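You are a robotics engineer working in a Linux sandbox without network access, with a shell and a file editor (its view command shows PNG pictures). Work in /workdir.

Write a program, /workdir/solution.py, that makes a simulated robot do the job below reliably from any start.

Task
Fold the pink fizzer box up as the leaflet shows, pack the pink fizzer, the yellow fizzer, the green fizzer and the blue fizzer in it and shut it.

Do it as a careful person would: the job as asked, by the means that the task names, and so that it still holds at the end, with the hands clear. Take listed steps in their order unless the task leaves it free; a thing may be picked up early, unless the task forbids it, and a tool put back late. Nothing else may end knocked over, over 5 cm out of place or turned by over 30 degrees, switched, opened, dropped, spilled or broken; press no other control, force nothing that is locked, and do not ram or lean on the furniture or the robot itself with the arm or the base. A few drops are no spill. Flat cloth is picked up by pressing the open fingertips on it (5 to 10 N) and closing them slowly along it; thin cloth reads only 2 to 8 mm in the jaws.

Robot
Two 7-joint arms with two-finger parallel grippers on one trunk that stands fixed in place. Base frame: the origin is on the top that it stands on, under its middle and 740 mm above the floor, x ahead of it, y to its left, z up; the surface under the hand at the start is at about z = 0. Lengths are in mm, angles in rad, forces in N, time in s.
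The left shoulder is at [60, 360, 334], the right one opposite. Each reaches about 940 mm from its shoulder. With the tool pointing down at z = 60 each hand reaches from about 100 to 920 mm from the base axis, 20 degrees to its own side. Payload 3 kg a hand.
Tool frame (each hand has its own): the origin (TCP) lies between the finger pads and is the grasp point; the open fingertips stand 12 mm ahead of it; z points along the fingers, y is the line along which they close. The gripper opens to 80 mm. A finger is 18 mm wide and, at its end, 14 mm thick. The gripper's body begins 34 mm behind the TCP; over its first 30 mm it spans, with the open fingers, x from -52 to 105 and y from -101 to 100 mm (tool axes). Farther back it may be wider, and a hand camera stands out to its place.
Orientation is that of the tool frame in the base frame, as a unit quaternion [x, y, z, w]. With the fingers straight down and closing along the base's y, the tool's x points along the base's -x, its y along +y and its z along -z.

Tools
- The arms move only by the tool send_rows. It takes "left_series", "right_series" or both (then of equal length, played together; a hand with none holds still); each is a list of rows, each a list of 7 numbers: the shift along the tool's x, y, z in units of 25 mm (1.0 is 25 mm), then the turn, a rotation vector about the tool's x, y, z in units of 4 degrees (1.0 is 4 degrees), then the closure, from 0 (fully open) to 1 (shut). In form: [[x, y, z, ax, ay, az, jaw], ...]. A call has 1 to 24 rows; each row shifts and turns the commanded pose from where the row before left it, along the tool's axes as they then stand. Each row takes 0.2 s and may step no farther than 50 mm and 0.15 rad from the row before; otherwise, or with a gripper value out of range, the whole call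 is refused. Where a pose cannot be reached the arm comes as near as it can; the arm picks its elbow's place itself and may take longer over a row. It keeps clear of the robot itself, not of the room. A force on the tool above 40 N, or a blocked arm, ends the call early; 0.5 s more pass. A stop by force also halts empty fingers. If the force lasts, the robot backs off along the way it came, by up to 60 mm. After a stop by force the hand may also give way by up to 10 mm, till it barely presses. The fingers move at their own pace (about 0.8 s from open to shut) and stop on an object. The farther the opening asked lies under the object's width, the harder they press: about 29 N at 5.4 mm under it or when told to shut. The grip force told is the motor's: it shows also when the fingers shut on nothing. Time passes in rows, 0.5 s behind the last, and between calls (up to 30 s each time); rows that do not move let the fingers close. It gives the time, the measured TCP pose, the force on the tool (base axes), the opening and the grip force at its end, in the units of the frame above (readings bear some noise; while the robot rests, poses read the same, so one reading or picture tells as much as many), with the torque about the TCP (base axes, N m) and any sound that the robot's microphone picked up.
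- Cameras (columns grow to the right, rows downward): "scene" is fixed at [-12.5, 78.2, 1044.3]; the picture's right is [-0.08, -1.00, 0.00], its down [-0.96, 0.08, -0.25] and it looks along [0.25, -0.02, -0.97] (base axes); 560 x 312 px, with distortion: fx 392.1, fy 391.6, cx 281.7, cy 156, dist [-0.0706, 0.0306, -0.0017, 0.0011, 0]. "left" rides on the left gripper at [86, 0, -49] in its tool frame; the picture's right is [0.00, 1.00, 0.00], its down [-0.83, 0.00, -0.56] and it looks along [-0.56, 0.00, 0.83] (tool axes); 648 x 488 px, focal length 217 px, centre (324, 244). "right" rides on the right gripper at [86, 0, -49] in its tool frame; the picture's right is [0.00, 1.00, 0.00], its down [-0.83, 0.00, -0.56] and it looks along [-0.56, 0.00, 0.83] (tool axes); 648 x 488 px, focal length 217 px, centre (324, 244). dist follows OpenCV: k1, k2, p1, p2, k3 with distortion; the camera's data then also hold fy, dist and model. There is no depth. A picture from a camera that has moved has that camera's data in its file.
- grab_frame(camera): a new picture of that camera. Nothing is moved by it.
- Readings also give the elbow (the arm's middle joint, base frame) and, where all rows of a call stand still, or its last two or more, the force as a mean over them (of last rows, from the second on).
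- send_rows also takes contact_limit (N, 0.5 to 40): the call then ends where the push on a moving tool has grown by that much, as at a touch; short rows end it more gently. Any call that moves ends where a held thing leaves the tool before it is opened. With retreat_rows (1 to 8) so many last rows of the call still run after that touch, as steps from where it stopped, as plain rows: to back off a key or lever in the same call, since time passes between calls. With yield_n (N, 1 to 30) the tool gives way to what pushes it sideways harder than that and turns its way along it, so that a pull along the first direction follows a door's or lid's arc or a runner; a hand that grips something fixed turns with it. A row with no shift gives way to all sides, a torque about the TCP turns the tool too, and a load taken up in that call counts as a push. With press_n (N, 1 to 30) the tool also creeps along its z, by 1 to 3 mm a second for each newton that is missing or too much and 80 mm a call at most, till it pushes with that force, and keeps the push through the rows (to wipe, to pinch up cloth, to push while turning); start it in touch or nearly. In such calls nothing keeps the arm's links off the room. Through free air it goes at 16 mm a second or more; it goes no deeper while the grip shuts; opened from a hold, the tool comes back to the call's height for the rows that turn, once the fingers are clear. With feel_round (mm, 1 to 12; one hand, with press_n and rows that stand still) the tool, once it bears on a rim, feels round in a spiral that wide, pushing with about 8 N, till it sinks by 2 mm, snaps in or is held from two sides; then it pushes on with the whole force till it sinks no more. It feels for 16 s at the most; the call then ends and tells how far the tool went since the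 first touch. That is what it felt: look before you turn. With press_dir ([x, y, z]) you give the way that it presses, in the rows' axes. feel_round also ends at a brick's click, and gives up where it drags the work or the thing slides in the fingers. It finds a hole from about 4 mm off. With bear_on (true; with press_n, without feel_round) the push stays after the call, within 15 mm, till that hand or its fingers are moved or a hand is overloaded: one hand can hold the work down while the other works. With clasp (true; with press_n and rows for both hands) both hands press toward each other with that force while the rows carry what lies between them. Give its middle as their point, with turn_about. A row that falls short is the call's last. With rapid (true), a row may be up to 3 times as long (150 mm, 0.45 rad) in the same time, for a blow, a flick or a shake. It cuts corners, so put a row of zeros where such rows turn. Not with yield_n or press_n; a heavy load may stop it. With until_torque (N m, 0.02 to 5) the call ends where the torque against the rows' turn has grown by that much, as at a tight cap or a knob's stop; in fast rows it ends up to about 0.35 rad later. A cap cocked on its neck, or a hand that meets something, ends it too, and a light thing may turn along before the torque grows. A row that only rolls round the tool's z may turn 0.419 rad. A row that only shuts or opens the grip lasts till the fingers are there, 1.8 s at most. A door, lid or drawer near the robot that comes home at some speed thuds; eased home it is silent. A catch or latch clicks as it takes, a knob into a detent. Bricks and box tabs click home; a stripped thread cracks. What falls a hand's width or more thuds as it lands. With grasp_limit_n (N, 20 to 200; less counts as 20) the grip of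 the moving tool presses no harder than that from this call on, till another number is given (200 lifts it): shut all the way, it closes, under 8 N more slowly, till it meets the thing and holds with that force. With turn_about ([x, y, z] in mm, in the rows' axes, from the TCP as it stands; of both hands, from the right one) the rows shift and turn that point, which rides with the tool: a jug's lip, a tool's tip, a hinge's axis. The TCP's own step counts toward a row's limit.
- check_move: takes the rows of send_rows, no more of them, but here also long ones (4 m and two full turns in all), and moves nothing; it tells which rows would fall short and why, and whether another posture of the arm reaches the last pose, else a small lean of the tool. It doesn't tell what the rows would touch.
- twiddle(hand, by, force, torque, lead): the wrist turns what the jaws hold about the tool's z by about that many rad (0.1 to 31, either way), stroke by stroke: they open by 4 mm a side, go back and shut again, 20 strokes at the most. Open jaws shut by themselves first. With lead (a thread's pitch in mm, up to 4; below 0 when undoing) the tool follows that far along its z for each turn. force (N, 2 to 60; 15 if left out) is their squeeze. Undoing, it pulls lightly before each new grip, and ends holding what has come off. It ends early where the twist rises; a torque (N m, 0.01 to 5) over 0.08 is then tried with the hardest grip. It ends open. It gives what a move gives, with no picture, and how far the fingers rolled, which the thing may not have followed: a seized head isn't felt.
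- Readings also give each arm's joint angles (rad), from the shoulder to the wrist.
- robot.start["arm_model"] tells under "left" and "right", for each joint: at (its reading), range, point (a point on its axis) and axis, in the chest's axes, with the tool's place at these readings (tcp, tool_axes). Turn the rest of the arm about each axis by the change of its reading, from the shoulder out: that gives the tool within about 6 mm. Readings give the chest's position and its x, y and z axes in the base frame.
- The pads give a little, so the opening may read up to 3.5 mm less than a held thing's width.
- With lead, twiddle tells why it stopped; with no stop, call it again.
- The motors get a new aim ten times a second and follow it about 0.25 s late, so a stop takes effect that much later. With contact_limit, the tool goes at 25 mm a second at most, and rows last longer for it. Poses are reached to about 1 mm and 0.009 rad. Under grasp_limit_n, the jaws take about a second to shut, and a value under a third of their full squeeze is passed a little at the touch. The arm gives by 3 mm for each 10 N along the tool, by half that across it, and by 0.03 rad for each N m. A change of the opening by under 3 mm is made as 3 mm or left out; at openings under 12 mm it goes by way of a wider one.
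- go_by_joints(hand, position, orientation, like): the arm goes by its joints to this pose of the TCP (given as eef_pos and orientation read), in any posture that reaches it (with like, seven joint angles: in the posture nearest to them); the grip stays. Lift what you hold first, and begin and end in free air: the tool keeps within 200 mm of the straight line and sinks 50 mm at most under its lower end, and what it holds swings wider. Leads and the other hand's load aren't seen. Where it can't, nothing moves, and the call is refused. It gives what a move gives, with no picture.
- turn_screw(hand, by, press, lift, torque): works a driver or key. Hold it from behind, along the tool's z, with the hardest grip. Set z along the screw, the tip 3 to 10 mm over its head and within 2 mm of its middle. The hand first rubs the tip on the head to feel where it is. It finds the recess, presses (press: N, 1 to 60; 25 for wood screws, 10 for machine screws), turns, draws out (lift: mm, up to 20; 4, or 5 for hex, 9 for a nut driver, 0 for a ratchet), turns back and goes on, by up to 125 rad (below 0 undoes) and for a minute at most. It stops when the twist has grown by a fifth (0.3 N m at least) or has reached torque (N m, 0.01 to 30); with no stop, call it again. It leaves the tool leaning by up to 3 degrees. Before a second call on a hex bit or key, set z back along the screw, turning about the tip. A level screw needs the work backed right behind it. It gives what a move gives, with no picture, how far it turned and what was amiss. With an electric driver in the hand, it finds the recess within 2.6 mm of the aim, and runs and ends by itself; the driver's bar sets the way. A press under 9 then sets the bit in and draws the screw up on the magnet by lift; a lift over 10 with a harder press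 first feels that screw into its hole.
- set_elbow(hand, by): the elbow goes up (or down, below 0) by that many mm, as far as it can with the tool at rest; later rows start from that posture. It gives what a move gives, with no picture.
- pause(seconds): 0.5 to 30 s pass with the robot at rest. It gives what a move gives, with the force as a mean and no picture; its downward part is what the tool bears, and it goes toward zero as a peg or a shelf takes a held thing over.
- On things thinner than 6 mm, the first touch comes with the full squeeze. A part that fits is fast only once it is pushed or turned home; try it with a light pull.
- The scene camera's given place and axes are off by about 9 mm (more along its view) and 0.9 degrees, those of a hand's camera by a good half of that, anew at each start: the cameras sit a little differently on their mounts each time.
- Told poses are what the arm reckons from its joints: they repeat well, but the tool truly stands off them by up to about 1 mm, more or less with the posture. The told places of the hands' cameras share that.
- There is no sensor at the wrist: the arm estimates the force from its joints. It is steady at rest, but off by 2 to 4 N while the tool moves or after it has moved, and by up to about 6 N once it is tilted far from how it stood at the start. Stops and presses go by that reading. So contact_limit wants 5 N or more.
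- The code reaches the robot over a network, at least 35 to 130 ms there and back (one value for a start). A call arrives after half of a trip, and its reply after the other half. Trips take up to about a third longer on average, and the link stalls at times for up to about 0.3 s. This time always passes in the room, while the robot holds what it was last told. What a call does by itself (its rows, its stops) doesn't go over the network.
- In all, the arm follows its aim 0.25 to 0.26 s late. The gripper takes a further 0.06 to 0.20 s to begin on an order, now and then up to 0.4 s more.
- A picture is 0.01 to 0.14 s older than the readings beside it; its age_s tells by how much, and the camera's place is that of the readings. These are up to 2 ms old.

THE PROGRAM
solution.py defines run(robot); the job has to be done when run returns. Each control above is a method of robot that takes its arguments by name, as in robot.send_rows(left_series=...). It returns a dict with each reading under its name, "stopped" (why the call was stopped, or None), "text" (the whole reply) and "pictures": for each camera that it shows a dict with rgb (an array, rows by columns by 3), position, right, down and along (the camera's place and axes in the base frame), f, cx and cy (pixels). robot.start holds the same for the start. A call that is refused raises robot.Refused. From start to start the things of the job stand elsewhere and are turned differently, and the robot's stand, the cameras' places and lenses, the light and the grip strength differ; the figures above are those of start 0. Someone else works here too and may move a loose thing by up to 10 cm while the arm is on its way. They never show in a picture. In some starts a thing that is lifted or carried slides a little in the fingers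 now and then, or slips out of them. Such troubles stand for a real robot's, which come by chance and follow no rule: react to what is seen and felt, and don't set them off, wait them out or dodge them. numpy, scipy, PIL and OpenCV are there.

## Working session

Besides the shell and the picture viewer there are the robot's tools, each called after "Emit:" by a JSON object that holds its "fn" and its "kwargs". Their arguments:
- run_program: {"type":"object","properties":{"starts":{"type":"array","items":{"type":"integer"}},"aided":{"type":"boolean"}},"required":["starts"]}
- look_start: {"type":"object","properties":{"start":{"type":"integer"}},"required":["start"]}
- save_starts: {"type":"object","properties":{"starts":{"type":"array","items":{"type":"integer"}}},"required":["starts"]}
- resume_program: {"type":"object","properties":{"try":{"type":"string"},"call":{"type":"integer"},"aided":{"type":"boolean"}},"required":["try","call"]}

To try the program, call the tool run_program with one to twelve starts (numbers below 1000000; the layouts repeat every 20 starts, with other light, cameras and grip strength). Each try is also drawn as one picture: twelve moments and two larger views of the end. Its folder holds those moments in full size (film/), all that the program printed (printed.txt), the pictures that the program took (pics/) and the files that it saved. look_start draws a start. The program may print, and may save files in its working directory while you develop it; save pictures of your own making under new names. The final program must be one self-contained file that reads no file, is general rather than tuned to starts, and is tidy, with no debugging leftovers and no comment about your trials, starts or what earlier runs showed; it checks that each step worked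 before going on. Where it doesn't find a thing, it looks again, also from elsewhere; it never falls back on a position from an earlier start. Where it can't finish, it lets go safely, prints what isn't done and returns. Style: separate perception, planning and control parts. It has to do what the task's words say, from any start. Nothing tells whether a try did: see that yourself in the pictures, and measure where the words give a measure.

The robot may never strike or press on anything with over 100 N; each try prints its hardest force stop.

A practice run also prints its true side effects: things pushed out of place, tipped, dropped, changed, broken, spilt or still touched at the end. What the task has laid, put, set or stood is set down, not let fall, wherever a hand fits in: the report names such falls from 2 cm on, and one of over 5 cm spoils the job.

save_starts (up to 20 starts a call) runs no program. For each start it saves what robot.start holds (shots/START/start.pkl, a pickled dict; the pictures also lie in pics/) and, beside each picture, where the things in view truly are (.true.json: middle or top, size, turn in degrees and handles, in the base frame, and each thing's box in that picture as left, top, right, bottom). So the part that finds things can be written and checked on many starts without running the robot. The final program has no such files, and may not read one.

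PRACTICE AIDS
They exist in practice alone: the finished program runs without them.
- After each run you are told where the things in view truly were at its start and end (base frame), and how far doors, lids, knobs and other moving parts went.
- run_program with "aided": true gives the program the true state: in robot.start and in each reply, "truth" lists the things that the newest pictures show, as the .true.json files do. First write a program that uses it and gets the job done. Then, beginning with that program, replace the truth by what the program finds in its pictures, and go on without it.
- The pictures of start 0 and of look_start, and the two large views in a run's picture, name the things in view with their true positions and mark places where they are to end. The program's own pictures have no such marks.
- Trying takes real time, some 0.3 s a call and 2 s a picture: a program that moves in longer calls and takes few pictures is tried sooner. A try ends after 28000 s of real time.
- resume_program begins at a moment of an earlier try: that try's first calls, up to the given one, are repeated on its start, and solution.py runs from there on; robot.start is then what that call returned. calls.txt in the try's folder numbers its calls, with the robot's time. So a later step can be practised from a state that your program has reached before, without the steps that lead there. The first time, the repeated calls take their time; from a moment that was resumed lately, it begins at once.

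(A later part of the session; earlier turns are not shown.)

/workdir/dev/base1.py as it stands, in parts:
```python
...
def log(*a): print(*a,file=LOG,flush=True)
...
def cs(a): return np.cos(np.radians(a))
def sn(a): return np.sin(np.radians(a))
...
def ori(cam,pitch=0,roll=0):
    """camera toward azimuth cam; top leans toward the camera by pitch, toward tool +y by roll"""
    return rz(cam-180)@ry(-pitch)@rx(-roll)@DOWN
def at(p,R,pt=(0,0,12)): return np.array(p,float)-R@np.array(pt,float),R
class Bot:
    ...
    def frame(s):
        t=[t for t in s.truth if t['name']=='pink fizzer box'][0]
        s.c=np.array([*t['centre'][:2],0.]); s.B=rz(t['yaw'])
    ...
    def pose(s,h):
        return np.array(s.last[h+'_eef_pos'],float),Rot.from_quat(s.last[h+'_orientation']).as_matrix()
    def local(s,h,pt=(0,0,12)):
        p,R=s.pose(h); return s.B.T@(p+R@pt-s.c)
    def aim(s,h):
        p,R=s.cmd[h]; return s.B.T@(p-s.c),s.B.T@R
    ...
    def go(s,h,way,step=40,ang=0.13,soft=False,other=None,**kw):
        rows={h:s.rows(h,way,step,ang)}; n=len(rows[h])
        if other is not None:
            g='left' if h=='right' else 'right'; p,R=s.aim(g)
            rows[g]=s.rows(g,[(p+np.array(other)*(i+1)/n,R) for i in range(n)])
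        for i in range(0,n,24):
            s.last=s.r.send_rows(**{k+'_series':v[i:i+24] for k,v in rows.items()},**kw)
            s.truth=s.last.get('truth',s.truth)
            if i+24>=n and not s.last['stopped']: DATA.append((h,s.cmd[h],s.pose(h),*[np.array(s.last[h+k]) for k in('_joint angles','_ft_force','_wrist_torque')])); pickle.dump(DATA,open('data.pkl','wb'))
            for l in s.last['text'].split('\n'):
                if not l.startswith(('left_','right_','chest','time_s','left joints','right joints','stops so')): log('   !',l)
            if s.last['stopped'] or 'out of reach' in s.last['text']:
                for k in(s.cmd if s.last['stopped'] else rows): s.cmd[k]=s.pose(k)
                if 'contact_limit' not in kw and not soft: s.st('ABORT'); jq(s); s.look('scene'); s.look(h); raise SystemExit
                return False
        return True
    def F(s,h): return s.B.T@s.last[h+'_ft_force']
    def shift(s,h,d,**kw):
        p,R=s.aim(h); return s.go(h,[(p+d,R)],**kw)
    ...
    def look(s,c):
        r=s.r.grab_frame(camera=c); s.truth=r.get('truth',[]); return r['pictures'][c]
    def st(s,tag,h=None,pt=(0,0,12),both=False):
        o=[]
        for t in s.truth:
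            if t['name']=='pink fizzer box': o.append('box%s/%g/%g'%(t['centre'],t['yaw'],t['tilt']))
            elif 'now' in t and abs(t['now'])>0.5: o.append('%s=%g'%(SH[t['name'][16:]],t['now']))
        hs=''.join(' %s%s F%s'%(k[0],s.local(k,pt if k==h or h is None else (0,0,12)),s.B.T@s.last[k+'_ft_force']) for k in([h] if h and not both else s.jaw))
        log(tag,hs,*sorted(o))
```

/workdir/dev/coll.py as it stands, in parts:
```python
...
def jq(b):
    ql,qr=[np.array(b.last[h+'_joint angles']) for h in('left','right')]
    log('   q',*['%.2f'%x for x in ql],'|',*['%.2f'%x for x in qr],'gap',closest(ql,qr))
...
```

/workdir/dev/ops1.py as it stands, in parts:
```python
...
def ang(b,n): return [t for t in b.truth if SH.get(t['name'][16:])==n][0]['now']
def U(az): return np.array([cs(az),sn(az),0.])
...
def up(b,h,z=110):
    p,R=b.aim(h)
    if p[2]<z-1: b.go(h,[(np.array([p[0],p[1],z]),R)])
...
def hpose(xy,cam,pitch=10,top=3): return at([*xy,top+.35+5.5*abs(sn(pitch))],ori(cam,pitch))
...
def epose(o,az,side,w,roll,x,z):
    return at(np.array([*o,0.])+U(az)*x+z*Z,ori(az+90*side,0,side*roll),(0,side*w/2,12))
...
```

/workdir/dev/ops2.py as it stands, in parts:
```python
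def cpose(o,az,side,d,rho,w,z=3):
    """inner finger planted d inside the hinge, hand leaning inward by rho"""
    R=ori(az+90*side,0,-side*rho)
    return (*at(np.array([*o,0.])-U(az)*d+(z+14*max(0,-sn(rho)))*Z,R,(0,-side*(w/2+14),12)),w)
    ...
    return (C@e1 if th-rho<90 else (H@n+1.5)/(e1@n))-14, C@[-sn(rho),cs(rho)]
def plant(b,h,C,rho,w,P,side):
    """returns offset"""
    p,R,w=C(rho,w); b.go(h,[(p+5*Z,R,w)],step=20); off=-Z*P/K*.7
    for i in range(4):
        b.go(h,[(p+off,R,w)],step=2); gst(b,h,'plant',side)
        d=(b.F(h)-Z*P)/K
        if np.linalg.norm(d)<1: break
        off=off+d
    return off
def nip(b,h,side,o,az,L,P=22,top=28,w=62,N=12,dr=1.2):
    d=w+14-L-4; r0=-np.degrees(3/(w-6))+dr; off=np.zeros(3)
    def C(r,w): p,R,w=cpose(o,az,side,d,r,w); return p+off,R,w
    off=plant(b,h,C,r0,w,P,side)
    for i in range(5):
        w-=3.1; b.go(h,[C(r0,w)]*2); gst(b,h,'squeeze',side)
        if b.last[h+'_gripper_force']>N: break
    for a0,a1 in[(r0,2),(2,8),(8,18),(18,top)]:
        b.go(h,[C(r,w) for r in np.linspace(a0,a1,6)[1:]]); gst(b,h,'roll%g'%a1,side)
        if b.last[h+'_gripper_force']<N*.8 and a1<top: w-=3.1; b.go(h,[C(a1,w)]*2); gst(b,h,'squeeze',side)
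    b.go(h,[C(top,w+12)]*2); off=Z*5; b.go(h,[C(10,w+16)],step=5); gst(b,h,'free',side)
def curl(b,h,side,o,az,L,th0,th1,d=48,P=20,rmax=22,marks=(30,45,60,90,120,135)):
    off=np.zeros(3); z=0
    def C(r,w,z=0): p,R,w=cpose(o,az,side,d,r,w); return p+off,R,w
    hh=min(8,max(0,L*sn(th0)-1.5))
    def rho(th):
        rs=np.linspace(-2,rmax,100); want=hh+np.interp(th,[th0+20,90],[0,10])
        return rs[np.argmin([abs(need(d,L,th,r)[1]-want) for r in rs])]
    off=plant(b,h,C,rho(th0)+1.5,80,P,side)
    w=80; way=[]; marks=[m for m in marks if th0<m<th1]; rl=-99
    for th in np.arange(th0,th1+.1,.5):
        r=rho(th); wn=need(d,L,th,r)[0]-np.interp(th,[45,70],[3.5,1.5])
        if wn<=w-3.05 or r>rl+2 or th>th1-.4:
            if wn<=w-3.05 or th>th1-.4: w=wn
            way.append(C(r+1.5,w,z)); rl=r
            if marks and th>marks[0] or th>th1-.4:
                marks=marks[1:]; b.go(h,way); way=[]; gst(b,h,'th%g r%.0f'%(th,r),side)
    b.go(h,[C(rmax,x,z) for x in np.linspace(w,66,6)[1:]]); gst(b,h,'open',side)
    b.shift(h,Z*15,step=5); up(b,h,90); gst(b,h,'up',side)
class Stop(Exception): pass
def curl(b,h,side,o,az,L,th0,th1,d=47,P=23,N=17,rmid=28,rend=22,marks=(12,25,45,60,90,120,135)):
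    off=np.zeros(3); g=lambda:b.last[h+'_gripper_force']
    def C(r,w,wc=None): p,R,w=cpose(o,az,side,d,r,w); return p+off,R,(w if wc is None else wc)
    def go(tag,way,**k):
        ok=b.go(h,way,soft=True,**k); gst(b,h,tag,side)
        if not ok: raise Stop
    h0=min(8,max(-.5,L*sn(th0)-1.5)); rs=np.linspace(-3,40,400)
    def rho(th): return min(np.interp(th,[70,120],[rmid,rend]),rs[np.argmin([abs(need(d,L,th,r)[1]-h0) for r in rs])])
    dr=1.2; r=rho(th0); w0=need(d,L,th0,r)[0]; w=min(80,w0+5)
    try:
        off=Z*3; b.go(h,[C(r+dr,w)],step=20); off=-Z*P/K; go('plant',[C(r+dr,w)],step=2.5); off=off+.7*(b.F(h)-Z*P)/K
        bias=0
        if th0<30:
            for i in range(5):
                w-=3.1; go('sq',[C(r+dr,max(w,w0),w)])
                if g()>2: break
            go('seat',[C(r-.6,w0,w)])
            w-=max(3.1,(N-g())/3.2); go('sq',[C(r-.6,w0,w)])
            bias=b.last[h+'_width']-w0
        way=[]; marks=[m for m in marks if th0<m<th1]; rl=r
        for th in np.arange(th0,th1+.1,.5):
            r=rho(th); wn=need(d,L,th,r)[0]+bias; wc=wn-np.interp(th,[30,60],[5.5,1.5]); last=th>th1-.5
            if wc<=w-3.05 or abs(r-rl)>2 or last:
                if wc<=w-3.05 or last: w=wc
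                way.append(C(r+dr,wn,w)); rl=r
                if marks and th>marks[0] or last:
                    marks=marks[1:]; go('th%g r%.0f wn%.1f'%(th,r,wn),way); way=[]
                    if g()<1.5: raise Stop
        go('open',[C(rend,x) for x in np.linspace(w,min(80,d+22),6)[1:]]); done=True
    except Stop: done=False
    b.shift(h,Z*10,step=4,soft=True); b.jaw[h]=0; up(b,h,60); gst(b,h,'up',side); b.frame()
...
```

Emit:
{"fn": "resume_program", "kwargs": {"try": "034_start13", "call": 3, "aided": true}}

```text
start 13: the program ran to its end; ended at 76 s after 56 calls; force stops 2, the hardest at 40 N; side effects: none; picture: runs/038_start13/film.png
truly, at the start (base frame, mm): pink fizzer box middle [327.0, -59.0, 2.0], turned 171.0 degrees; pink fizzer middle [332.0, 333.0, 13.0], turned 94.0 degrees; pink fizzer box inside top [327.0, -61.0, 3.0], turned 171.0 degrees; yellow fizzer middle [327.0, 409.0, 13.0], turned 94.0 degrees; green fizzer middle [256.0, 328.0, 13.0], turned 94.0 degrees; blue fizzer middle [251.0, 404.0, 13.0], turned 94.0 degrees; fizzer box leaflet middle [599.0, 249.0, 133.0], turned -88.0 degrees; pink fizzer box left front ear middle [443.0, 22.0, 2.0], turned to -0.0 degrees (shut 90.0, open 0.0); pink fizzer box left side middle [429.0, -75.0, 2.0], turned to 0.0 degrees (shut 90.0, open 0.0); pink fizzer box inner wall middle [349.0, 84.0, 2.0], turned to 0.0 degrees (shut 90.0, open 0.0); pink fizzer box wall top middle [345.0, 60.0, 2.0], turned to -0.0 degrees (shut 90.0, open 0.0); pink fizzer box front wall middle [341.0, 35.0, 2.0], turned to -0.0 degrees (shut 90.0, open 0.0); fizzer tray middle [292.0, 368.0, 6.0], turned 94.0 degrees; pink fizzer box left back ear middle [414.0, -169.0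, 2.0], turned to 0.0 degrees (shut 90.0, open 0.0); pink fizzer box right front ear middle [240.0, 53.0, 2.0], turned to -0.0 degrees (shut 90.0, open 0.0); pink fizzer box back wall middle [312.0, -154.0, 2.0], turned to -0.0 degrees (shut 90.0, open 0.0)
truly, at the end (base frame, mm): pink fizzer box middle [333.0, -66.0, 2.0], turned 171.0 degrees; pink fizzer middle [332.0, 333.0, 13.0], turned 94.0 degrees; pink fizzer box inside top [333.0, -67.0, 3.0], turned 171.0 degrees; yellow fizzer middle [327.0, 409.0, 13.0], turned 94.0 degrees; green fizzer middle [256.0, 328.0, 13.0], turned 94.0 degrees; blue fizzer middle [251.0, 404.0, 13.0], turned 94.0 degrees; pink fizzer box left side middle [435.0, -82.0, 2.0], turned to 0.1 degrees (shut 90.0, open 0.0); pink fizzer box left back ear middle [420.0, -176.0, 2.0], turned to 0.7 degrees (shut 90.0, open 0.0); pink fizzer box left front ear middle [451.0, 14.0, 2.0], turned to 0.2 degrees (shut 90.0, open 0.0); pink fizzer box front wall middle [349.0, 29.0, 2.0], turned to 0.4 degrees (shut 90.0, open 0.0); pink fizzer box back wall middle [318.0, -160.0, 2.0], turned to 0.4 degrees (shut 90.0, open 0.0); pink fizzer box wall top middle [353.0, 53.0, 2.0], turned to -0.1 degrees (shut 90.0, open 0.0); pink fizzer box inner wall middle [357.0, 77.0, 2.0], turned to -0.1 degrees (shut 90.0, open 0.0); pink fizzer box right side middle [232.0, -49.0, 2.0], turned to 0.9 degrees (shut 90.0, open 0.0); pink fizzer box left lid wing middle [395.0, -267.0, 2.0], turned to 0.0 degrees (shut 90.0, open 0.0); pink fizzer box lid middle [303.0, -250.0, 2.0], turned to -0.5 degrees (shut 90.0, open 0.0)
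truly, parts that move: pink fizzer box left front ear turns from 90 (shut) to 0 (open) degrees: -0 at the start, -0 to 0.3 on the way, 0.2 at the end; pink fizzer box left side turns from 90 (shut) to 0 (open) degrees: 0 at the start, 0 to 0.3 on the way, 0.1 at the end; pink fizzer box inner wall turns from 90 (shut) to 0 (open) degrees: 0 at the start, -0.1 to 0 on the way, -0.1 at the end; pink fizzer box wall top turns from 90 (shut) to 0 (open) degrees: -0 at the start, -0.1 to -0 on the way, -0.1 at the end; pink fizzer box front wall turns from 90 (shut) to 0 (open) degrees: -0 at the start, -0 to 0.5 on the way, 0.4 at the end; pink fizzer box left back ear turns from 90 (shut) to 0 (open) degrees: 0 at the start, 0 to 0.8 on the way, 0.7 at the end; pink fizzer box right front ear turns from 90 (shut) to 0 (open) degrees: -0 at the start, -0 to 0.5 on the way, 0.5 at the end; pink fizzer box back wall turns from 90 (shut) to 0 (open) degrees: -0 at the start, -0 to 0.9 on the way, 0.4 at the end
```

```bash
cd /workdir; dev/lg
```

```text
plant w79.7 g0.1 T[0.16, 0.75, -0.13]  r[128.8  -1.3   0.6] F[ 3.   5.5 18.4] box[327.0, -59.0, 2.0]/171/0
sq w76.2 g0.0 T[0.09, 0.58, -0.25]  r[125.9  -1.6   0.6] F[ 3.4  1.7 20.4] box[327.0, -59.0, 2.0]/171/0
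sq w75.5 g8.6 T[0.01, 0.5, -0.07]  r[125.3  -1.6   0.8] F[ 1.8  0.8 21. ] box[326.0, -59.0, 2.0]/171/0
seat w73.4 g0.4 T[-0.08, -0.04, -0.16]  r[125.4  -1.9   0.5] F[ 5.9  0.1 27.3] box[327.0, -59.0, 2.0]/171/0
sq w69.9 g6.3 T[-0.25, -0.24, -0.01]  r[125.2  -1.9   0.7] F[ 8.1  0.7 23.5] box[327.0, -59.0, 2.0]/171/0
   ! stopped in row 2 (right hand): the force on the tool passed its limit at 40 N (the readings are from after the stop); the commanded pose is now the measured one
th13.5 r5 wn69.3 w68.9 g0.2 T[0.16, 0.22, -0.04]  r[123.7  -2.4   1.7] F[ 1.7 -2.1  1.5] Rs=1 box[335.0, -63.0, 2.0]/170/0
up w79.9 g0.1 T[-0.21, 0.13, -0.1]  r[129.1  -2.   45.6] F[ 2.   1.3 -1.7] Rs=1 box[335.0, -63.0, 2.0]/170/0
plant w79.7 g0.1 T[-0.21, 0.95, -0.06]  r[127.9  -0.1   1.2] F[ 5.3  6.1 19. ] Rs=1 box[335.0, -63.0, 2.0]/170/0
sq w76.7 g0.5 T[0.01, 1.21, -0.08]  r[125.4  -0.8   1.1] F[ 4.8  1.4 21.9] Rs=0.9 box[335.0, -63.0, 2.0]/170/0
sq w76.4 g10.0 T[-0.12, 1.15, -0.2]  r[125.1  -0.8   1. ] F[ 3.4  2.4 21. ] Rs=0.7 box[335.0, -63.0, 2.0]/170/0
seat w75.5 g6.2 T[-0.2, 0.18, -0.17]  r[125.1  -0.8   0.5] F[ 3.2  2.1 27. ] box[335.0, -63.0, 2.0]/170/0
sq w72.9 g8.8 T[-0.16, 0.35, 0.01]  r[124.8  -0.6   0.5] F[ 6.9  2.2 28.3] box[335.0, -63.0, 2.0]/170/0
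th16.5 r6 wn72.0 w66.6 g0.0 T[-0.08, 0.84, 0.16]  r[117.8  -0.8  10.4] F[ 4.5 -1.3 15. ] box[337.0, -63.0, 2.0]/170/0
up w79.9 g0.0 T[0.06, 0.02, -0.1]  r[124.4   1.6  52.2] F[ 1.7 -1.4  0.1] box[337.0, -64.0, 2.0]/170/0
plant w79.8 g0.0 T[0.02, 0.87, -0.13]  r[128.   -0.5   0.8] F[ 3.   6.1 18.3] box[337.0, -64.0, 2.0]/170/0
sq w76.6 g0.1 T[0.08, 0.88, -0.25]  r[125.6  -0.5   0.6] F[ 6.6  2.  21.2] box[337.0, -64.0, 2.0]/171/0
sq w76.2 g9.4 T[0.06, 0.92, -0.23]  r[125.2  -0.5   0.8] F[ 6.1  2.1 21. ] box[337.0, -64.0, 2.0]/171/0
seat w75.3 g6.6 T[-0.07, 0.01, -0.29]  r[125.1  -0.6   0.5] F[ 7.1  1.7 29.6] box[337.0, -64.0, 2.0]/171/0
sq w73.4 g11.0 T[-0.14, -0.12, -0.16]  r[125.   -0.7   0.6] F[ 7.3 -0.1 29.1] box[337.0, -64.0, 2.0]/171/0
th15.7 r6 wn72.6 w66.8 g0.0 T[-0.2, 0.69, 0.02]  r[117.3  -0.7   9.7] F[ 2.8 -1.8 16.4] RBe=0.8 box[339.0, -64.0, 2.0]/171/0
up w79.9 g0.1 T[-0.05, 0.06, -0.02]  r[124.    2.   52.6] F[ 1.2  0.  -1.9] RBe=0.8 box[339.0, -65.0, 2.0]/171/0
   q 0.10 -0.94 0.01 2.85 0.01 1.23 -1.47 | -0.15 0.12 1.09 2.80 0.03 0.33 -0.48 gap 285 L4[ 0. 80.  0.] R5[-88.   0. -36.]
plant w79.9 g0.0 T[-0.01, -0.74, 0.17]  r[-128.1   -0.5    0.9] F[ 3.9  4.8 24.7] LBe=0.8 box[339.0, -65.0, 2.0]/171/0
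   ! stopped in row 1 (right hand): the force on the tool passed its limit at 40 N (the readings are from after the stop); the commanded pose is now the measured one
sq w77.1 g0.8 T[-0.11, 0.06, -0.06]  r[-126.8   -1.2    1.1] F[ 2.2 -1.4  0.8] LBe=0.8 box[339.0, -65.0, 2.0]/171/0
up w79.9 g0.0 T[-0.18, 0.22, -0.07]  r[-127.6   -0.7   45.7] F[ 2.3 -1.2 -1.8] LBe=0.8 box[339.0, -65.0, 2.0]/171/0
plant w79.9 g0.0 T[-0.24, -0.82, 0.16]  r[-128.4    0.2    0.8] F[ 3.5  7.  21. ] LBe=0.8 box[339.0, -65.0, 2.0]/171/0
sq w76.9 g0.0 T[-0.21, -0.87, 0.14]  r[-125.5    0.4    1.2] F[-1.1  1.9 20.8] LBe=0.8 box[339.0, -65.0, 2.0]/171/0
sq w75.0 g5.0 T[-0.14, -0.74, 0.14]  r[-123.4    0.4    1.1] F[ 2.9  1.9 21. ] LBe=0.8 box[339.0, -65.0, 2.0]/171/0
seat w74.6 g3.5 T[-0.21, -0.16, -0.12]  r[-123.4    0.3    0.7] F[ 4.  2. 24.] LBe=0.8 box[339.0, -65.0, 2.0]/171/0
sq w72.2 g10.0 T[0.08, -0.23, -0.23]  r[-123.2    0.     0.6] F[ 1.5  2.1 23.9] LBe=0.8 box[339.0, -65.0, 2.0]/171/0
th16.2 r6 wn71.3 w65.8 g0.1 T[-0.28, -0.74, -0.15]  r[-117.3    0.7   11. ] F[-4.   0.3 20. ] LBe=0.8 Rs=0.7 box[338.0, -65.0, 2.0]/171/0 bw=0.6 lid=-0.7
up w79.7 g0.1 T[-0.07, -0.09, -0.13]  r[-121.7    2.4   52.8] F[ 1.1 -0.   0.5] LBe=0.8 Rs=0.7 box[336.0, -66.0, 2.0]/171/0
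plant w79.9 g1.1 T[0.12, -0.74, 0.17]  r[-128.2    0.3    1.1] F[ 4.1  2.4 23.2] LBe=0.8 Rs=0.7 box[336.0, -66.0, 2.0]/171/0
sq w76.7 g0.0 T[0.16, -0.6, 0.24]  r[-125.4    0.3    1.2] F[-0.5  0.9 20.7] LBe=0.8 Rs=0.7 box[337.0, -66.0, 2.0]/171/0
sq w75.0 g4.9 T[-0.0, -0.69, 0.02]  r[-123.8   -0.1    1. ] F[ 1.4  1.7 22.1] LBe=0.8 Rs=0.7 box[336.0, -66.0, 2.0]/171/0
seat w74.6 g3.4 T[-0.14, -0.16, -0.05]  r[-124.    -0.     0.5] F[ 2.   1.3 21.8] LBe=0.8 Rs=0.7 box[336.0, -66.0, 2.0]/171/0
sq w72.4 g10.1 T[-0.07, -0.14, -0.02]  r[-123.6    0.2    0.6] F[-2.   2.9 19.3] LBe=0.8 Rs=0.7 box[336.0, -66.0, 2.0]/171/0
th15.6 r6 wn71.6 w65.7 g0.0 T[-0.43, -0.84, -0.06]  r[-116.8    0.    10.7] F[-4.9  0.9 18.2] LBe=0.7 Rs=0.9 box[335.0, -65.0, 2.0]/171/0 bw=0.9 lid=-1.1
up w79.7 g0.0 T[-0.17, 0.35, -0.15]  r[-121.9    1.7   52.8] F[ 2.5 -0.3  0.3] LBe=0.7 Rs=0.9 box[333.0, -66.0, 2.0]/171/0
   q 0.10 -0.94 0.01 2.85 0.01 1.23 -1.47 | 0.26 0.23 0.35 2.58 -0.59 0.30 -0.26 gap 307 L7[-38.   0. -52.] R5[-88.   0. -36.]
```

```bash
cd /workdir; sed -i "s/log('   !',l)/log('   !',l[:70])/" dev/base1.py; cat > dev/e9.py <<'E'
def trial(b,h,side,o,az,n,L=43.5,P=22,w=62,dr=1.,pitch=0,yaw=0,N=13,rows=8,ratchet=0,tag=''):
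    d=w+14-L-3.5; r0=-np.degrees(3/(w+14))+dr; off=np.zeros(3); out=[n,tag,'%.1f'%ang(b,n)]; top=np.degrees(11.5/(w+14))
    def C(r,w,wc=None):
        R=ori(az+90*side+yaw,pitch,-side*r); ex=(w0+14)*(1-cs(yaw))+9*sn(yaw)
        return (*at(np.array([*o,0.])-U(az)*(d-ex)+(3+14*max(0,-sn(r))+5.5*sn(abs(pitch)))*Z+off,R,(0,-side*(w/2+14),12)),w if wc is None else wc)
    def go(tag,way,**k):
        if not b.go(h,way,soft=True,**k): out.append('STOP '+tag); raise Stop
    g=lambda:b.last[h+'_gripper_force']; w0=d+L-14
    try:
        off=Z*3; go('a',[C(r0,w)],step=20); off=-Z*P/K; go('plant',[C(r0,w)],step=2.5)
        off=off+.7*(b.F(h)-Z*P)/K
        w=w0-1
        for i in range(3):
            go('sq',[C(r0,w0,w)])
            if g()>N: break
            w-=max(3.1,(N+3-g())/3.2)
        if ratchet:
            go('r1',[C(r0+x,w0,w) for x in(1,2)]+[C(r0+2,w0+2)]*3+[C(r0,w0+2)]); out.append('R%.1f'%ang(b,n)); go('sq',[C(r0,w0,w)])
        wa=b.last[h+'_width']; out.append('g%.0f Fz%.0f z%.1f'%(g(),b.F(h)[2],b.local(h,(0,side*wa/2,12))[2]))
        go('roll',[C(r,wa,w) for r in np.linspace(r0,top,rows+1)[1:]]); out.append('[%.1f g%.0f z%.1f]'%(ang(b,n),g(),b.local(h,(0,side*wa/2,12))[2]))
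        if g()>2:
            go('hold',[C(top,wa,w)]*5); out.append('[%.1f g%.0f]'%(ang(b,n),g()))
            go('down',[C(r,wa,w) for r in np.linspace(top,r0,4)[1:]]+[C(r0,wa+1)])
    except Stop: pass
    b.shift(h,Z*14,step=6,soft=True); b.frame(); log(*out)
def run(robot):
    b=Bot(robot); h='right'; b.look(h); b.frame()
    for o,az,side,n in[((81.5,0),0,1,'Rs'),((-81.5,0),180,-1,'Ls'),((81.5,0),0,1,'Rs')]:
      up(b,h,60); b.go(h,[cpose(o,az,side,30,0,62,60)])
      for k in[dict(w=40),dict(w=50),dict(w=62),dict(w=80),dict(yaw=15),dict(rows=2),dict(ratchet=1),dict(dr=.4),dict(pitch=8)]:
        trial(b,h,side,o,az,n,**k,tag=str(k))
E
dev/mk e9
```

```text
(no output)
```

Emit:
{"fn": "resume_program", "kwargs": {"try": "034_start13", "call": 3, "aided": true}}

```text
start 13: the program ran to its end; ended at 307 s after 184 calls; force stops 7, the hardest at 40 N; side effects: none; picture: runs/039_start13/film.png
truly, at the start (base frame, mm): pink fizzer box middle [327.0, -59.0, 2.0], turned 171.0 degrees; pink fizzer middle [332.0, 333.0, 13.0], turned 94.0 degrees; pink fizzer box inside top [327.0, -61.0, 3.0], turned 171.0 degrees; yellow fizzer middle [327.0, 409.0, 13.0], turned 94.0 degrees; green fizzer middle [256.0, 328.0, 13.0], turned 94.0 degrees; blue fizzer middle [251.0, 404.0, 13.0], turned 94.0 degrees; fizzer box leaflet middle [599.0, 249.0, 133.0], turned -88.0 degrees; pink fizzer box left front ear middle [443.0, 22.0, 2.0], turned to -0.0 degrees (shut 90.0, open 0.0); pink fizzer box left side middle [429.0, -75.0, 2.0], turned to 0.0 degrees (shut 90.0, open 0.0); pink fizzer box inner wall middle [349.0, 84.0, 2.0], turned to 0.0 degrees (shut 90.0, open 0.0); pink fizzer box wall top middle [345.0, 60.0, 2.0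], turned to -0.0 degrees (shut 90.0, open 0.0); pink fizzer box front wall middle [341.0, 35.0, 2.0], turned to -0.0 degrees (shut 90.0, open 0.0); fizzer tray middle [292.0, 368.0, 6.0], turned 94.0 degrees; pink fizzer box left back ear middle [414.0, -169.0, 2.0], turned to 0.0 degrees (shut 90.0, open 0.0); pink fizzer box right front ear middle [240.0, 53.0, 2.0], turned to -0.0 degrees (shut 90.0, open 0.0); pink fizzer box back wall middle [312.0, -154.0, 2.0], turned to -0.0 degrees (shut 90.0, open 0.0)
truly, at the end (base frame, mm): pink fizzer box middle [323.0, -73.0, 2.0], turned 174.0 degrees; pink fizzer middle [332.0, 333.0, 13.0], turned 94.0 degrees; pink fizzer box inside top [323.0, -75.0, 3.0], turned 174.0 degrees; yellow fizzer middle [327.0, 409.0, 13.0], turned 94.0 degrees; green fizzer middle [256.0, 328.0, 13.0], turned 94.0 degrees; blue fizzer middle [251.0, 404.0, 13.0], turned 94.0 degrees; pink fizzer box right side middle [220.0, -62.0, 2.0], turned to 0.2 degrees (shut 90.0, open 0.0); pink fizzer box right back ear middle [210.0, -156.0, 2.0], turned to 0.9 degrees (shut 90.0, open 0.0); pink fizzer box right front ear middle [231.0, 36.0, 2.0], turned to 0.4 degrees (shut 90.0, open 0.0); pink fizzer box back wall middle [313.0, -168.0, 2.0], turned to -0.0 degrees (shut 90.0, open 0.0); pink fizzer box front wall middle [334.0, 22.0, 2.0], turned to 0.3 degrees (shut 90.0, open 0.0); pink fizzer box wall top middle [336.0, 47.0, 2.0], turned to -0.1 degrees (shut 90.0, open 0.0); pink fizzer box inner wall middle [339.0, 71.0, 2.0], turned to -0.0 degrees (shut 90.0, open 0.0); pink fizzer box right lid wing middle [210.0, -251.0, 2.0], turned to 0.1 degrees (shut 90.0, open 0.0); pink fizzer box left side middle [426.0, -84.0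, 2.0], turned to 2.1 degrees (shut 90.0, open 0.0); pink fizzer box lid middle [303.0, -258.0, 2.0], turned to 0.0 degrees (shut 90.0, open 0.0)
truly, parts that move: pink fizzer box left front ear turns from 90 (shut) to 0 (open) degrees: -0 at the start, -0 to 0.7 on the way, 0.6 at the end; pink fizzer box left side turns from 90 (shut) to 0 (open) degrees: 0 at the start, 0 to 15.8 on the way, 2.1 at the end; pink fizzer box inner wall turns from 90 (shut) to 0 (open) degrees: 0 at the start, 0 to 0 on the way, -0 at the end; pink fizzer box wall top turns from 90 (shut) to 0 (open) degrees: -0 at the start, -0.1 to -0 on the way, -0.1 at the end; pink fizzer box front wall turns from 90 (shut) to 0 (open) degrees: -0 at the start, -0 to 0.6 on the way, 0.3 at the end; pink fizzer box left back ear turns from 90 (shut) to 0 (open) degrees: 0 at the start, 0 to 0.9 on the way, 0.8 at the end; pink fizzer box right front ear turns from 90 (shut) to 0 (open) degrees: -0 at the start, -0 to 0.5 on the way, 0.4 at the end; pink fizzer box back wall turns from 90 (shut) to 0 (open) degrees: -0 at the start, -0 to 0.2 on the way, -0 at the end
```

```bash
cd /workdir; dev/lg | grep -v '!' | sort -k2,3 -s
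```

```text
Rs {'dr': 0.4} 1.4 g14 Fz20 z0.8 [14.6 g8 z11.0] [14.6 g8] STOP down
Ls {'dr': 0.4} 1.4 g14 Fz20 z0.9 [15.8 g11 z11.4] [15.8 g10] STOP down
Rs {'dr': 0.4} 0.1 g14 Fz20 z0.9 [0.0 g0 z11.3]
Rs {'pitch': 8} 1.0 g7 Fz22 z2.0 [0.1 g0 z10.7]
Ls {'pitch': 8} 1.4 g15 Fz24 z2.2 [2.1 g0 z12.2]
Rs {'pitch': 8} 0.0 g14 Fz18 z2.1 [0.2 g0 z11.9]
Rs {'ratchet': 1} 0.1 STOP r1
Ls {'ratchet': 1} 0.1 R1.3 STOP sq
Rs {'ratchet': 1} 0.1 STOP sq
Rs {'rows': 2} 0.1 g15 Fz20 z0.8 [0.1 g0 z10.5]
Ls {'rows': 2} 0.1 g15 Fz20 z1.2 [0.1 g0 z11.6]
Rs {'rows': 2} 0.1 g14 Fz19 z0.9 [0.1 g0 z11.1]
Rs {'w': 40} 0.0 STOP sq
Ls {'w': 40} 0.2 g15 Fz20 z1.6 [0.1 g0 z10.9]
Rs {'w': 40} 0.3 g15 Fz24 z1.0 [0.1 g0 z10.5]
Rs {'w': 50} 0.0 g14 Fz19 z1.0 [13.7 g12 z11.2] [13.6 g11]
Ls {'w': 50} 0.1 g11 Fz19 z1.4 [0.1 g0 z10.6]
Rs {'w': 50} 0.1 g15 Fz21 z0.8 [0.0 g0 z10.6]
Rs {'w': 62} 0.7 g15 Fz21 z0.9 [13.9 g11 z10.9] [13.9 g11]
Ls {'w': 62} 0.1 g14 Fz21 z0.8 [13.6 g12 z11.1] [13.6 g11]
Rs {'w': 62} 0.0 g14 Fz23 z0.8 [12.2 g8 z10.0] [12.2 g8]
Rs {'w': 80} 0.4 g14 Fz20 z0.8 [13.2 g10 z10.4] [13.2 g10]
Ls {'w': 80} 0.8 g15 Fz22 z1.0 [13.5 g11 z10.3] [13.5 g12]
Rs {'w': 80} 0.6 STOP plant
Rs {'yaw': 15} 0.1 g17 Fz21 z0.8 [0.1 g0 z10.9]
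Ls {'yaw': 15} 0.7 g15 Fz20 z0.9 [0.1 g0 z10.9]
Rs {'yaw': 15} 0.6 g13 Fz22 z0.9 [0.1 g0 z11.3]
```

```bash
cd /workdir; python3 - <<'E'
s=open('dev/ops2.py').read()
a=s.index('def plant'); e=s.index('class Stop')
s=s[:a]+s[e:]
a=s.index("            for i in range(5):\n                w-=3.1"); e=s.index("            bias=b.last")
s=s[:a]+"""            w=w0-1
            for i in range(3):
                go('sq',[C(r+dr,w0,w)])
                if g()>N: break
                w-=max(3.1,(N+3-g())/3.2)
"""+s[e:]
s=s.replace("P=23,N=17,rmid","P=21,N=12,rmid").replace("dr=1.2; r=rho","dr=.9; r=rho").replace("np.arange(th0,th1+.1,.5)","np.arange(th0,th1+.1,.1)").replace("last=th>th1-.5","last=th>th1-.05")
s=s.replace("abs(r-rl)>2 or last","abs(r-rl)>np.interp(th,[5,10,35,60],[.4,.7,.7,1.8]) or last").replace("h0=min(8,max(-.5,L*sn(th0)-1.5))","h0=min(8,max(0,L*sn(th0)-1.5))").replace("-3,40,400","-3,40,1000")
open('dev/ops2.py','w').write(s)
E
dev/mk e8
```

```text
(no output)
```

Emit:
{"fn": "resume_program", "kwargs": {"try": "034_start13", "call": 3, "aided": true}}

```text
start 13: the program ran to its end; ended at 95 s after 52 calls; force stops 3, the hardest at 40 N; side effects: none; picture: runs/040_start13/film.png
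truly, at the start (base frame, mm): pink fizzer box middle [327.0, -59.0, 2.0], turned 171.0 degrees; pink fizzer middle [332.0, 333.0, 13.0], turned 94.0 degrees; pink fizzer box inside top [327.0, -61.0, 3.0], turned 171.0 degrees; yellow fizzer middle [327.0, 409.0, 13.0], turned 94.0 degrees; green fizzer middle [256.0, 328.0, 13.0], turned 94.0 degrees; blue fizzer middle [251.0, 404.0, 13.0], turned 94.0 degrees; fizzer box leaflet middle [599.0, 249.0, 133.0], turned -88.0 degrees; pink fizzer box left front ear middle [443.0, 22.0, 2.0], turned to -0.0 degrees (shut 90.0, open 0.0); pink fizzer box left side middle [429.0, -75.0, 2.0], turned to 0.0 degrees (shut 90.0, open 0.0); pink fizzer box inner wall middle [349.0, 84.0, 2.0], turned to 0.0 degrees (shut 90.0, open 0.0); pink fizzer box wall top middle [345.0, 60.0, 2.0], turned to -0.0 degrees (shut 90.0, open 0.0); pink fizzer box front wall middle [341.0, 35.0, 2.0], turned to -0.0 degrees (shut 90.0, open 0.0); fizzer tray middle [292.0, 368.0, 6.0], turned 94.0 degrees; pink fizzer box left back ear middle [414.0, -169.0, 2.0], turned to 0.0 degrees (shut 90.0, open 0.0); pink fizzer box right front ear middle [240.0, 53.0, 2.0], turned to -0.0 degrees (shut 90.0, open 0.0); pink fizzer box back wall middle [312.0, -154.0, 2.0], turned to -0.0 degrees (shut 90.0, open 0.0)
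truly, at the end (base frame, mm): pink fizzer box middle [336.0, -66.0, 2.0], turned 171.0 degrees; pink fizzer middle [332.0, 333.0, 13.0], turned 94.0 degrees; pink fizzer box inside top [335.0, -68.0, 3.0], turned 171.0 degrees; yellow fizzer middle [327.0, 409.0, 13.0], turned 94.0 degrees; green fizzer middle [256.0, 328.0, 13.0], turned 94.0 degrees; blue fizzer middle [251.0, 404.0, 13.0], turned 94.0 degrees; pink fizzer box left side middle [438.0, -82.0, 2.0], turned to 0.8 degrees (shut 90.0, open 0.0); pink fizzer box left back ear middle [423.0, -176.0, 2.0], turned to 0.4 degrees (shut 90.0, open 0.0); pink fizzer box left front ear middle [452.0, 15.0, 2.0], turned to 0.4 degrees (shut 90.0, open 0.0); pink fizzer box front wall middle [350.0, 28.0, 2.0], turned to 0.4 degrees (shut 90.0, open 0.0); pink fizzer box back wall middle [321.0, -161.0, 2.0], turned to 0.0 degrees (shut 90.0, open 0.0); pink fizzer box wall top middle [354.0, 53.0, 2.0], turned to -0.0 degrees (shut 90.0, open 0.0); pink fizzer box inner wall middle [357.0, 77.0, 2.0], turned to -0.0 degrees (shut 90.0, open 0.0); pink fizzer box left lid wing middle [400.0, -267.0, 2.0], turned to 0.0 degrees (shut 90.0, open 0.0); pink fizzer box right side middle [234.0, -51.0, 2.0], turned to 1.2 degrees (shut 90.0, open 0.0); pink fizzer box lid middle [308.0, -251.0, 2.0], turned to -0.1 degrees (shut 90.0, open 0.0)
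truly, parts that move: pink fizzer box left front ear turns from 90 (shut) to 0 (open) degrees: -0 at the start, -0 to 0.4 on the way, 0.4 at the end; pink fizzer box left side turns from 90 (shut) to 0 (open) degrees: 0 at the start, 0 to 9.7 on the way, 0.8 at the end; pink fizzer box inner wall turns from 90 (shut) to 0 (open) degrees: 0 at the start, 0 to 0 on the way, -0 at the end; pink fizzer box wall top turns from 90 (shut) to 0 (open) degrees: -0 at the start, -0 to -0 on the way, -0 at the end; pink fizzer box front wall turns from 90 (shut) to 0 (open) degrees: -0 at the start, -0 to 0.4 on the way, 0.4 at the end; pink fizzer box left back ear turns from 90 (shut) to 0 (open) degrees: 0 at the start, 0 to 0.4 on the way, 0.4 at the end; pink fizzer box right front ear turns from 90 (shut) to 0 (open) degrees: -0 at the start, -0 to 0.5 on the way, 0.5 at the end; pink fizzer box back wall turns from 90 (shut) to 0 (open) degrees: -0 at the start, -0 to 0.2 on the way, 0 at the end
```

```bash
cd /workdir; dev/lg
```

```text
plant w79.7 g0.1 T[0.2, 0.41, -0.08]  r[129.   -0.8   0.6] F[ 3.4  4.1 21.4] box[327.0, -59.0, 2.0]/171/0
sq w76.0 g1.2 T[0.11, 0.2, -0.27]  r[126.   -1.    0.5] F[ 3.5  2.5 20.5] box[326.0, -59.0, 2.0]/171/0
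sq w73.9 g10.9 T[0.01, 0.31, -0.18]  r[125.5  -1.1   0.6] F[ 4.3  3.2 19. ] box[326.0, -59.0, 2.0]/171/0
sq w70.3 g8.8 T[0.01, 0.4, -0.02]  r[124.2  -1.2   0.8] F[ 7.8  1.  18.6] box[328.0, -59.0, 2.0]/171/0
th12.2 r4 wn69.8 w66.8 g5.7 T[-0.22, 0.8, -0.22]  r[117.7  -1.4   7.8] F[ 4.  -0.2 13. ] Rs=9.3 box[333.0, -60.0, 2.0]/171/0
th25.9 r11 wn68.0 w64.5 g0.1 T[-0.3, 0.69, 0.0]  r[114.4  -1.4  15.6] F[ 5.1  0.9 14.6] box[333.0, -60.0, 2.0]/171/0
up w79.9 g0.1 T[-0.34, 0.04, -0.15]  r[122.4  -0.1  56. ] F[ 1.4  1.  -0.8] box[333.0, -61.0, 2.0]/171/0
plant w79.9 g0.1 T[-0.03, 0.38, -0.2]  r[128.5  -1.1   0.6] F[ 4.4  4.6 17.5] box[334.0, -61.0, 2.0]/171/0
sq w75.7 g0.1 T[0.01, 0.36, -0.18]  r[125.7  -1.4   0.6] F[ 3.7  2.8 22.8] box[332.0, -61.0, 2.0]/171/0
sq w73.8 g10.7 T[-0.04, 0.3, -0.09]  r[125.4  -1.5   0.7] F[ 6.2  1.3 21.9] box[332.0, -61.0, 2.0]/171/0
sq w71.3 g12.8 T[-0.02, 0.18, 0.05]  r[125.1  -1.6   0.7] F[ 6.2  0.4 22.4] box[332.0, -61.0, 2.0]/171/0
th12.2 r4 wn70.8 w69.4 g6.4 T[-0.07, 0.84, -0.04]  r[120.1  -1.8   7.6] F[ 5.4 -2.  15.8] RBe=1.1 Rs=9.2 box[337.0, -61.0, 2.0]/171/0
th25.3 r10 wn69.1 w63.6 g0.0 T[-0.13, 0.77, -0.04]  r[114.1  -1.4  14.6] F[ 2.5 -1.3 16.4] RBe=1.1 box[336.0, -61.0, 2.0]/171/0
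up w79.9 g0.0 T[-0.2, 0.02, -0.07]  r[122.9   0.4  55.6] F[1.1 1.2 0. ] RBe=1.1 box[336.0, -62.0, 2.0]/171/0
plant w79.7 g0.1 T[-0.02, 0.52, -0.13]  r[128.7  -1.1   0.6] F[ 4.1  5.4 19.8] RBe=1.1 box[336.0, -62.0, 2.0]/171/0
sq w76.0 g1.5 T[0.03, 0.46, -0.18]  r[126.1  -1.6   0.7] F[ 3.8 -1.4 19.4] RBe=1.1 box[335.0, -62.0, 2.0]/172/0
sq w74.8 g11.5 T[0.0, 0.51, -0.12]  r[125.7  -1.6   0.8] F[ 6.1  0.9 21.5] RBe=1.1 box[335.0, -62.0, 2.0]/172/0
sq w71.1 g9.2 T[0.07, 0.62, -0.1]  r[124.1  -1.6   0.8] F[ 7.4  0.6 20.5] RBe=1.1 box[336.0, -62.0, 2.0]/171/0
   ! stopped in row 3 (right hand): the force on the tool passed its limit 
th12.3 r4 wn70.6 w69.2 g0.0 T[-0.21, -0.07, 0.0]  r[121.   -2.2   2.1] F[ 0.9 -0.1 -2.3] RBe=1.1 Rs=1.3 box[345.0, -66.0, 2.0]/171/0
up w79.9 g0.1 T[-0.31, 0.01, -0.14]  r[126.6  -1.8  45.7] F[0.2 0.7 0.5] RBe=1.1 Rs=1.3 box[344.0, -66.0, 2.0]/171/0
   q 0.10 -0.94 0.01 2.85 0.01 1.23 -1.47 | 0.38 0.07 0.60 2.83 -0.23 0.25 -0.22 gap 272 L4[ 0. 80.  0.] R5[-88.   0. -36.]
plant w79.9 g0.0 T[0.18, -0.24, 0.17]  r[-128.2    0.1    0.4] F[ 7.4  5.3 24.2] Rs=1.3 box[344.0, -66.0, 2.0]/171/0
sq w75.6 g0.0 T[0.17, -0.14, 0.07]  r[-124.7   -0.     0.8] F[ 0.8 -1.7 19.3] Rs=1.3 box[345.0, -66.0, 2.0]/171/0
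sq w74.5 g14.6 T[0.1, -0.18, 0.04]  r[-124.1    0.     0.8] F[ 1.  -1.4 19.6] Rs=1.3 box[345.0, -66.0, 2.0]/171/0
th12.7 r4 wn74.0 w72.7 g8.3 T[-0.12, -0.43, -0.3]  r[-121.5    0.4    7.8] F[-3.8 -2.2 14.4] Ls=9.7 Rs=1.3 box[343.0, -66.0, 2.0]/171/0
th26.4 r11 wn72.1 w67.1 g0.1 T[-0.2, -0.43, 0.02]  r[-114.8    0.5   16.4] F[ 0.5 -0.9 14. ] Rs=1.3 box[343.0, -66.0, 2.0]/171/0
up w79.7 g0.1 T[-0.3, -0.01, 0.11]  r[-120.     1.9   54.2] F[1.8 0.1 0.5] Rs=1.3 box[342.0, -67.0, 2.0]/171/0
plant w79.7 g0.2 T[-0.1, -0.4, 0.07]  r[-128.1    0.2    0.4] F[ 4.9  4.5 25. ] Rs=1.3 box[342.0, -67.0, 2.0]/171/0
sq w76.0 g0.9 T[-0.1, -0.5, 0.21]  r[-125.3    0.3    0.5] F[-1.8  3.2 20.1] Rs=1.2 box[343.0, -66.0, 2.0]/171/0
   ! stopped in row 1 (right hand): the force on the tool passed its limit 
sq w75.2 g0.1 T[-0.17, 0.06, -0.17]  r[-124.3   -0.1    0.8] F[ 1.5 -0.7  2.1] Ls=0.6 Rs=1.2 box[340.0, -67.0, 2.0]/171/0
up w79.9 g0.1 T[-0.29, 0.09, -0.11]  r[-126.2    0.8   46.8] F[-0.3  1.3 -1.6] Ls=0.6 Rs=1.2 box[340.0, -67.0, 2.0]/171/0
plant w79.9 g0.1 T[-0.04, -0.35, 0.16]  r[-128.4   -0.2    0.7] F[ 6.   3.6 18.3] Ls=0.6 Rs=1.2 box[340.0, -67.0, 2.0]/171/0
sq w76.2 g0.1 T[-0.18, -0.54, 0.23]  r[-124.7   -0.6    0.7] F[ 2.9  1.3 19.3] Ls=0.6 Rs=1.2 box[341.0, -67.0, 2.0]/171/0
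   ! stopped in row 1 (right hand): the force on the tool passed its limit 
sq w75.6 g0.3 T[-0.07, -0.07, 0.17]  r[-123.3   -0.8    0.6] F[2.2 0.9 2. ] Ls=0.8 Rs=1.2 box[336.0, -66.0, 2.0]/171/0
up w79.7 g0.1 T[-0.14, 0.16, 0.01]  r[-125.5   -0.4   46. ] F[1.8 0.4 0.9] Ls=0.8 Rs=1.2 box[336.0, -66.0, 2.0]/171/0
   q 0.10 -0.94 0.01 2.85 0.01 1.23 -1.47 | 0.19 0.26 0.42 2.51 -0.21 0.42 -0.62 gap 316 L7[-38.   0. -52.] R4[ 0. 80.  0.]
```

```bash
cd /workdir; cat > dev/ops2.py <<'E'
class Stop(Exception): pass
def V(o): return np.array([*o,0.])
def gst(b,h,tag,side=1):
    w=b.last[h+'_width']; b.st('%s w%.1f g%.1f'%(tag,w,b.last[h+'_gripper_force']),h,(0,side*w/2,12))
def hover(b,h,pose,w,z=110):
    up(b,h,z); b.go(h,[(np.array([*pose[0][:2],z]),pose[1],w)])
def stand(b,h,pose,P):
    p,R=pose; b.go(h,[(p+4*Z,R)],step=25); b.go(h,[(p-Z*P/K,R)],step=2,soft=True)
def crack2(b,h,side,o,az,L,N=17,top=40,Fz=6,w=80,step=1.2,follow=.25,tries=4):
    u=U(az); A=(0,side*w/2,12); roll=np.degrees(3.3/(w+14)); E=lambda x,z,t=0:epose(o,az,side,w,roll-follow*t,x,z); d=0
    for attempt in range(tries):
        b.go(h,[(b.aim(h)[0]+u*12+Z*3,b.aim(h)[1])]*(attempt>0)+[E(L+d+10,12),E(L+d+5,4)],step=15)
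        if not b.go(h,[E(L+d+4,-1.5)],step=2,soft=True): continue
        z0=b.local(h,A)[2]-Fz/K; x=L+d-7
        if not b.go(h,[E(x,z0)],step=2,soft=True): continue
        b.st('touch',h,A,1)
        for i in range(3):
            x-=(N-b.F(h)@u)/2; z0-=(Fz-b.F(h)[2])/K*.7
            if not b.go(h,[E(x,z0)],step=1.5,soft=True) or b.F(h)@u>N-3: break
        if b.last['stopped']: continue
        b.st('push',h,A,1); z0+=Fz/K
        d=(b.local(h,A)-V(o))@u-L; r=x-d
        ok=b.go(h,[E(d+L*cs(t)-(L-r),z0+L*sn(t),t) for t in np.linspace(-1,top,int(top*L/57.3/step)+1)],soft=True); b.st('top',h,A,1)
        if ok and b.F(h)@u>3: break
    b.go(h,[E(L+d+3,L*sn(top)*.4),E(L+d+12,L*sn(top)*.4)],step=5); b.st('released',h,A)
def sweep(o,az,L,cam,inset=9,lean=20):
    """cross-wise push: pose for panel angle a"""
    u=U(az); s=1 if cam=='out' else -1
    def P(a):
        ln=np.interp(a,[10,35,110,147],[8,lean,lean,5]); R=ori(az+90-90*s,ln*s); d=min(inset,max(0,L*sn(a)-6))
        if a+ln<90: x,z=L*cs(a)+1.5*sn(a)-d*sn(ln),1.5+L*sn(a)-1.5*cs(a)-d*cs(ln)
        else: x,z=(L-d)*cs(a)+1.5*sn(a),1.5+(L-d)*sn(a)-1.5*cs(a)
        return at(V(o)+u*x+Z*max(z,5.5),R,(-9*s,0,9.5))
    return P
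def push(b,h,P,az,a0,a1,L=43.5,marks=(45,90,120,135),pre=4):
    u=U(az); p,R=P(a0); b.go(h,[(p+u*10+4*Z,R)],step=25); b.go(h,[(p+u*8,R),(p-u*pre,R)],step=4); t0=a0
    for a in [x for x in marks if a0<x<a1]+[a1]:
        n=int((a-t0)*L/57.3/4)+1
        b.go(h,[(P(t)[0]-u*np.interp(t,[30,60],[pre,1]),P(t)[1]) for t in np.linspace(t0,a,n+1)[1:]],soft=True); b.st('a%g'%a,h,both=1); t0=a
    b.go(h,[P(t) for t in np.linspace(a1,.7*(a1-18)-8,8)]); b.shift(h,Z*30+u*8); b.st('free',h)
E
cat > dev/e8.py <<'E'
def run(robot):
    b=Bot(robot); b.look('right'); b.frame()
    for s,h,g,side,n,xs in[(1,'right','left',1,'Rs',125),(-1,'left','right',1,'Ls',83)]:
        az=90-90*s; o=(81.5*s,0)
        if s==1: hover(b,h,epose(o,az,side,80,2,50,0),80)
        H=hpose((-s*(xs+9+2),0),az+180,0,0); hover(b,g,H,80)
        hover(b,h,epose(o,az,side,80,2,50,0),80); jq(b)
        stand(b,g,H,16)
        crack2(b,h,side,o,az,43.5); b.frame(); a=ang(b,n)
        if a<8: return
        P=sweep(o,az,43.5,'out'); hover(b,h,P(a),60,60); jq(b); push(b,h,P,az,a,147)
        up(b,h); up(b,g); b.frame()
    b.look(h)
E
dev/mk e8
```

```text
(no output)
```

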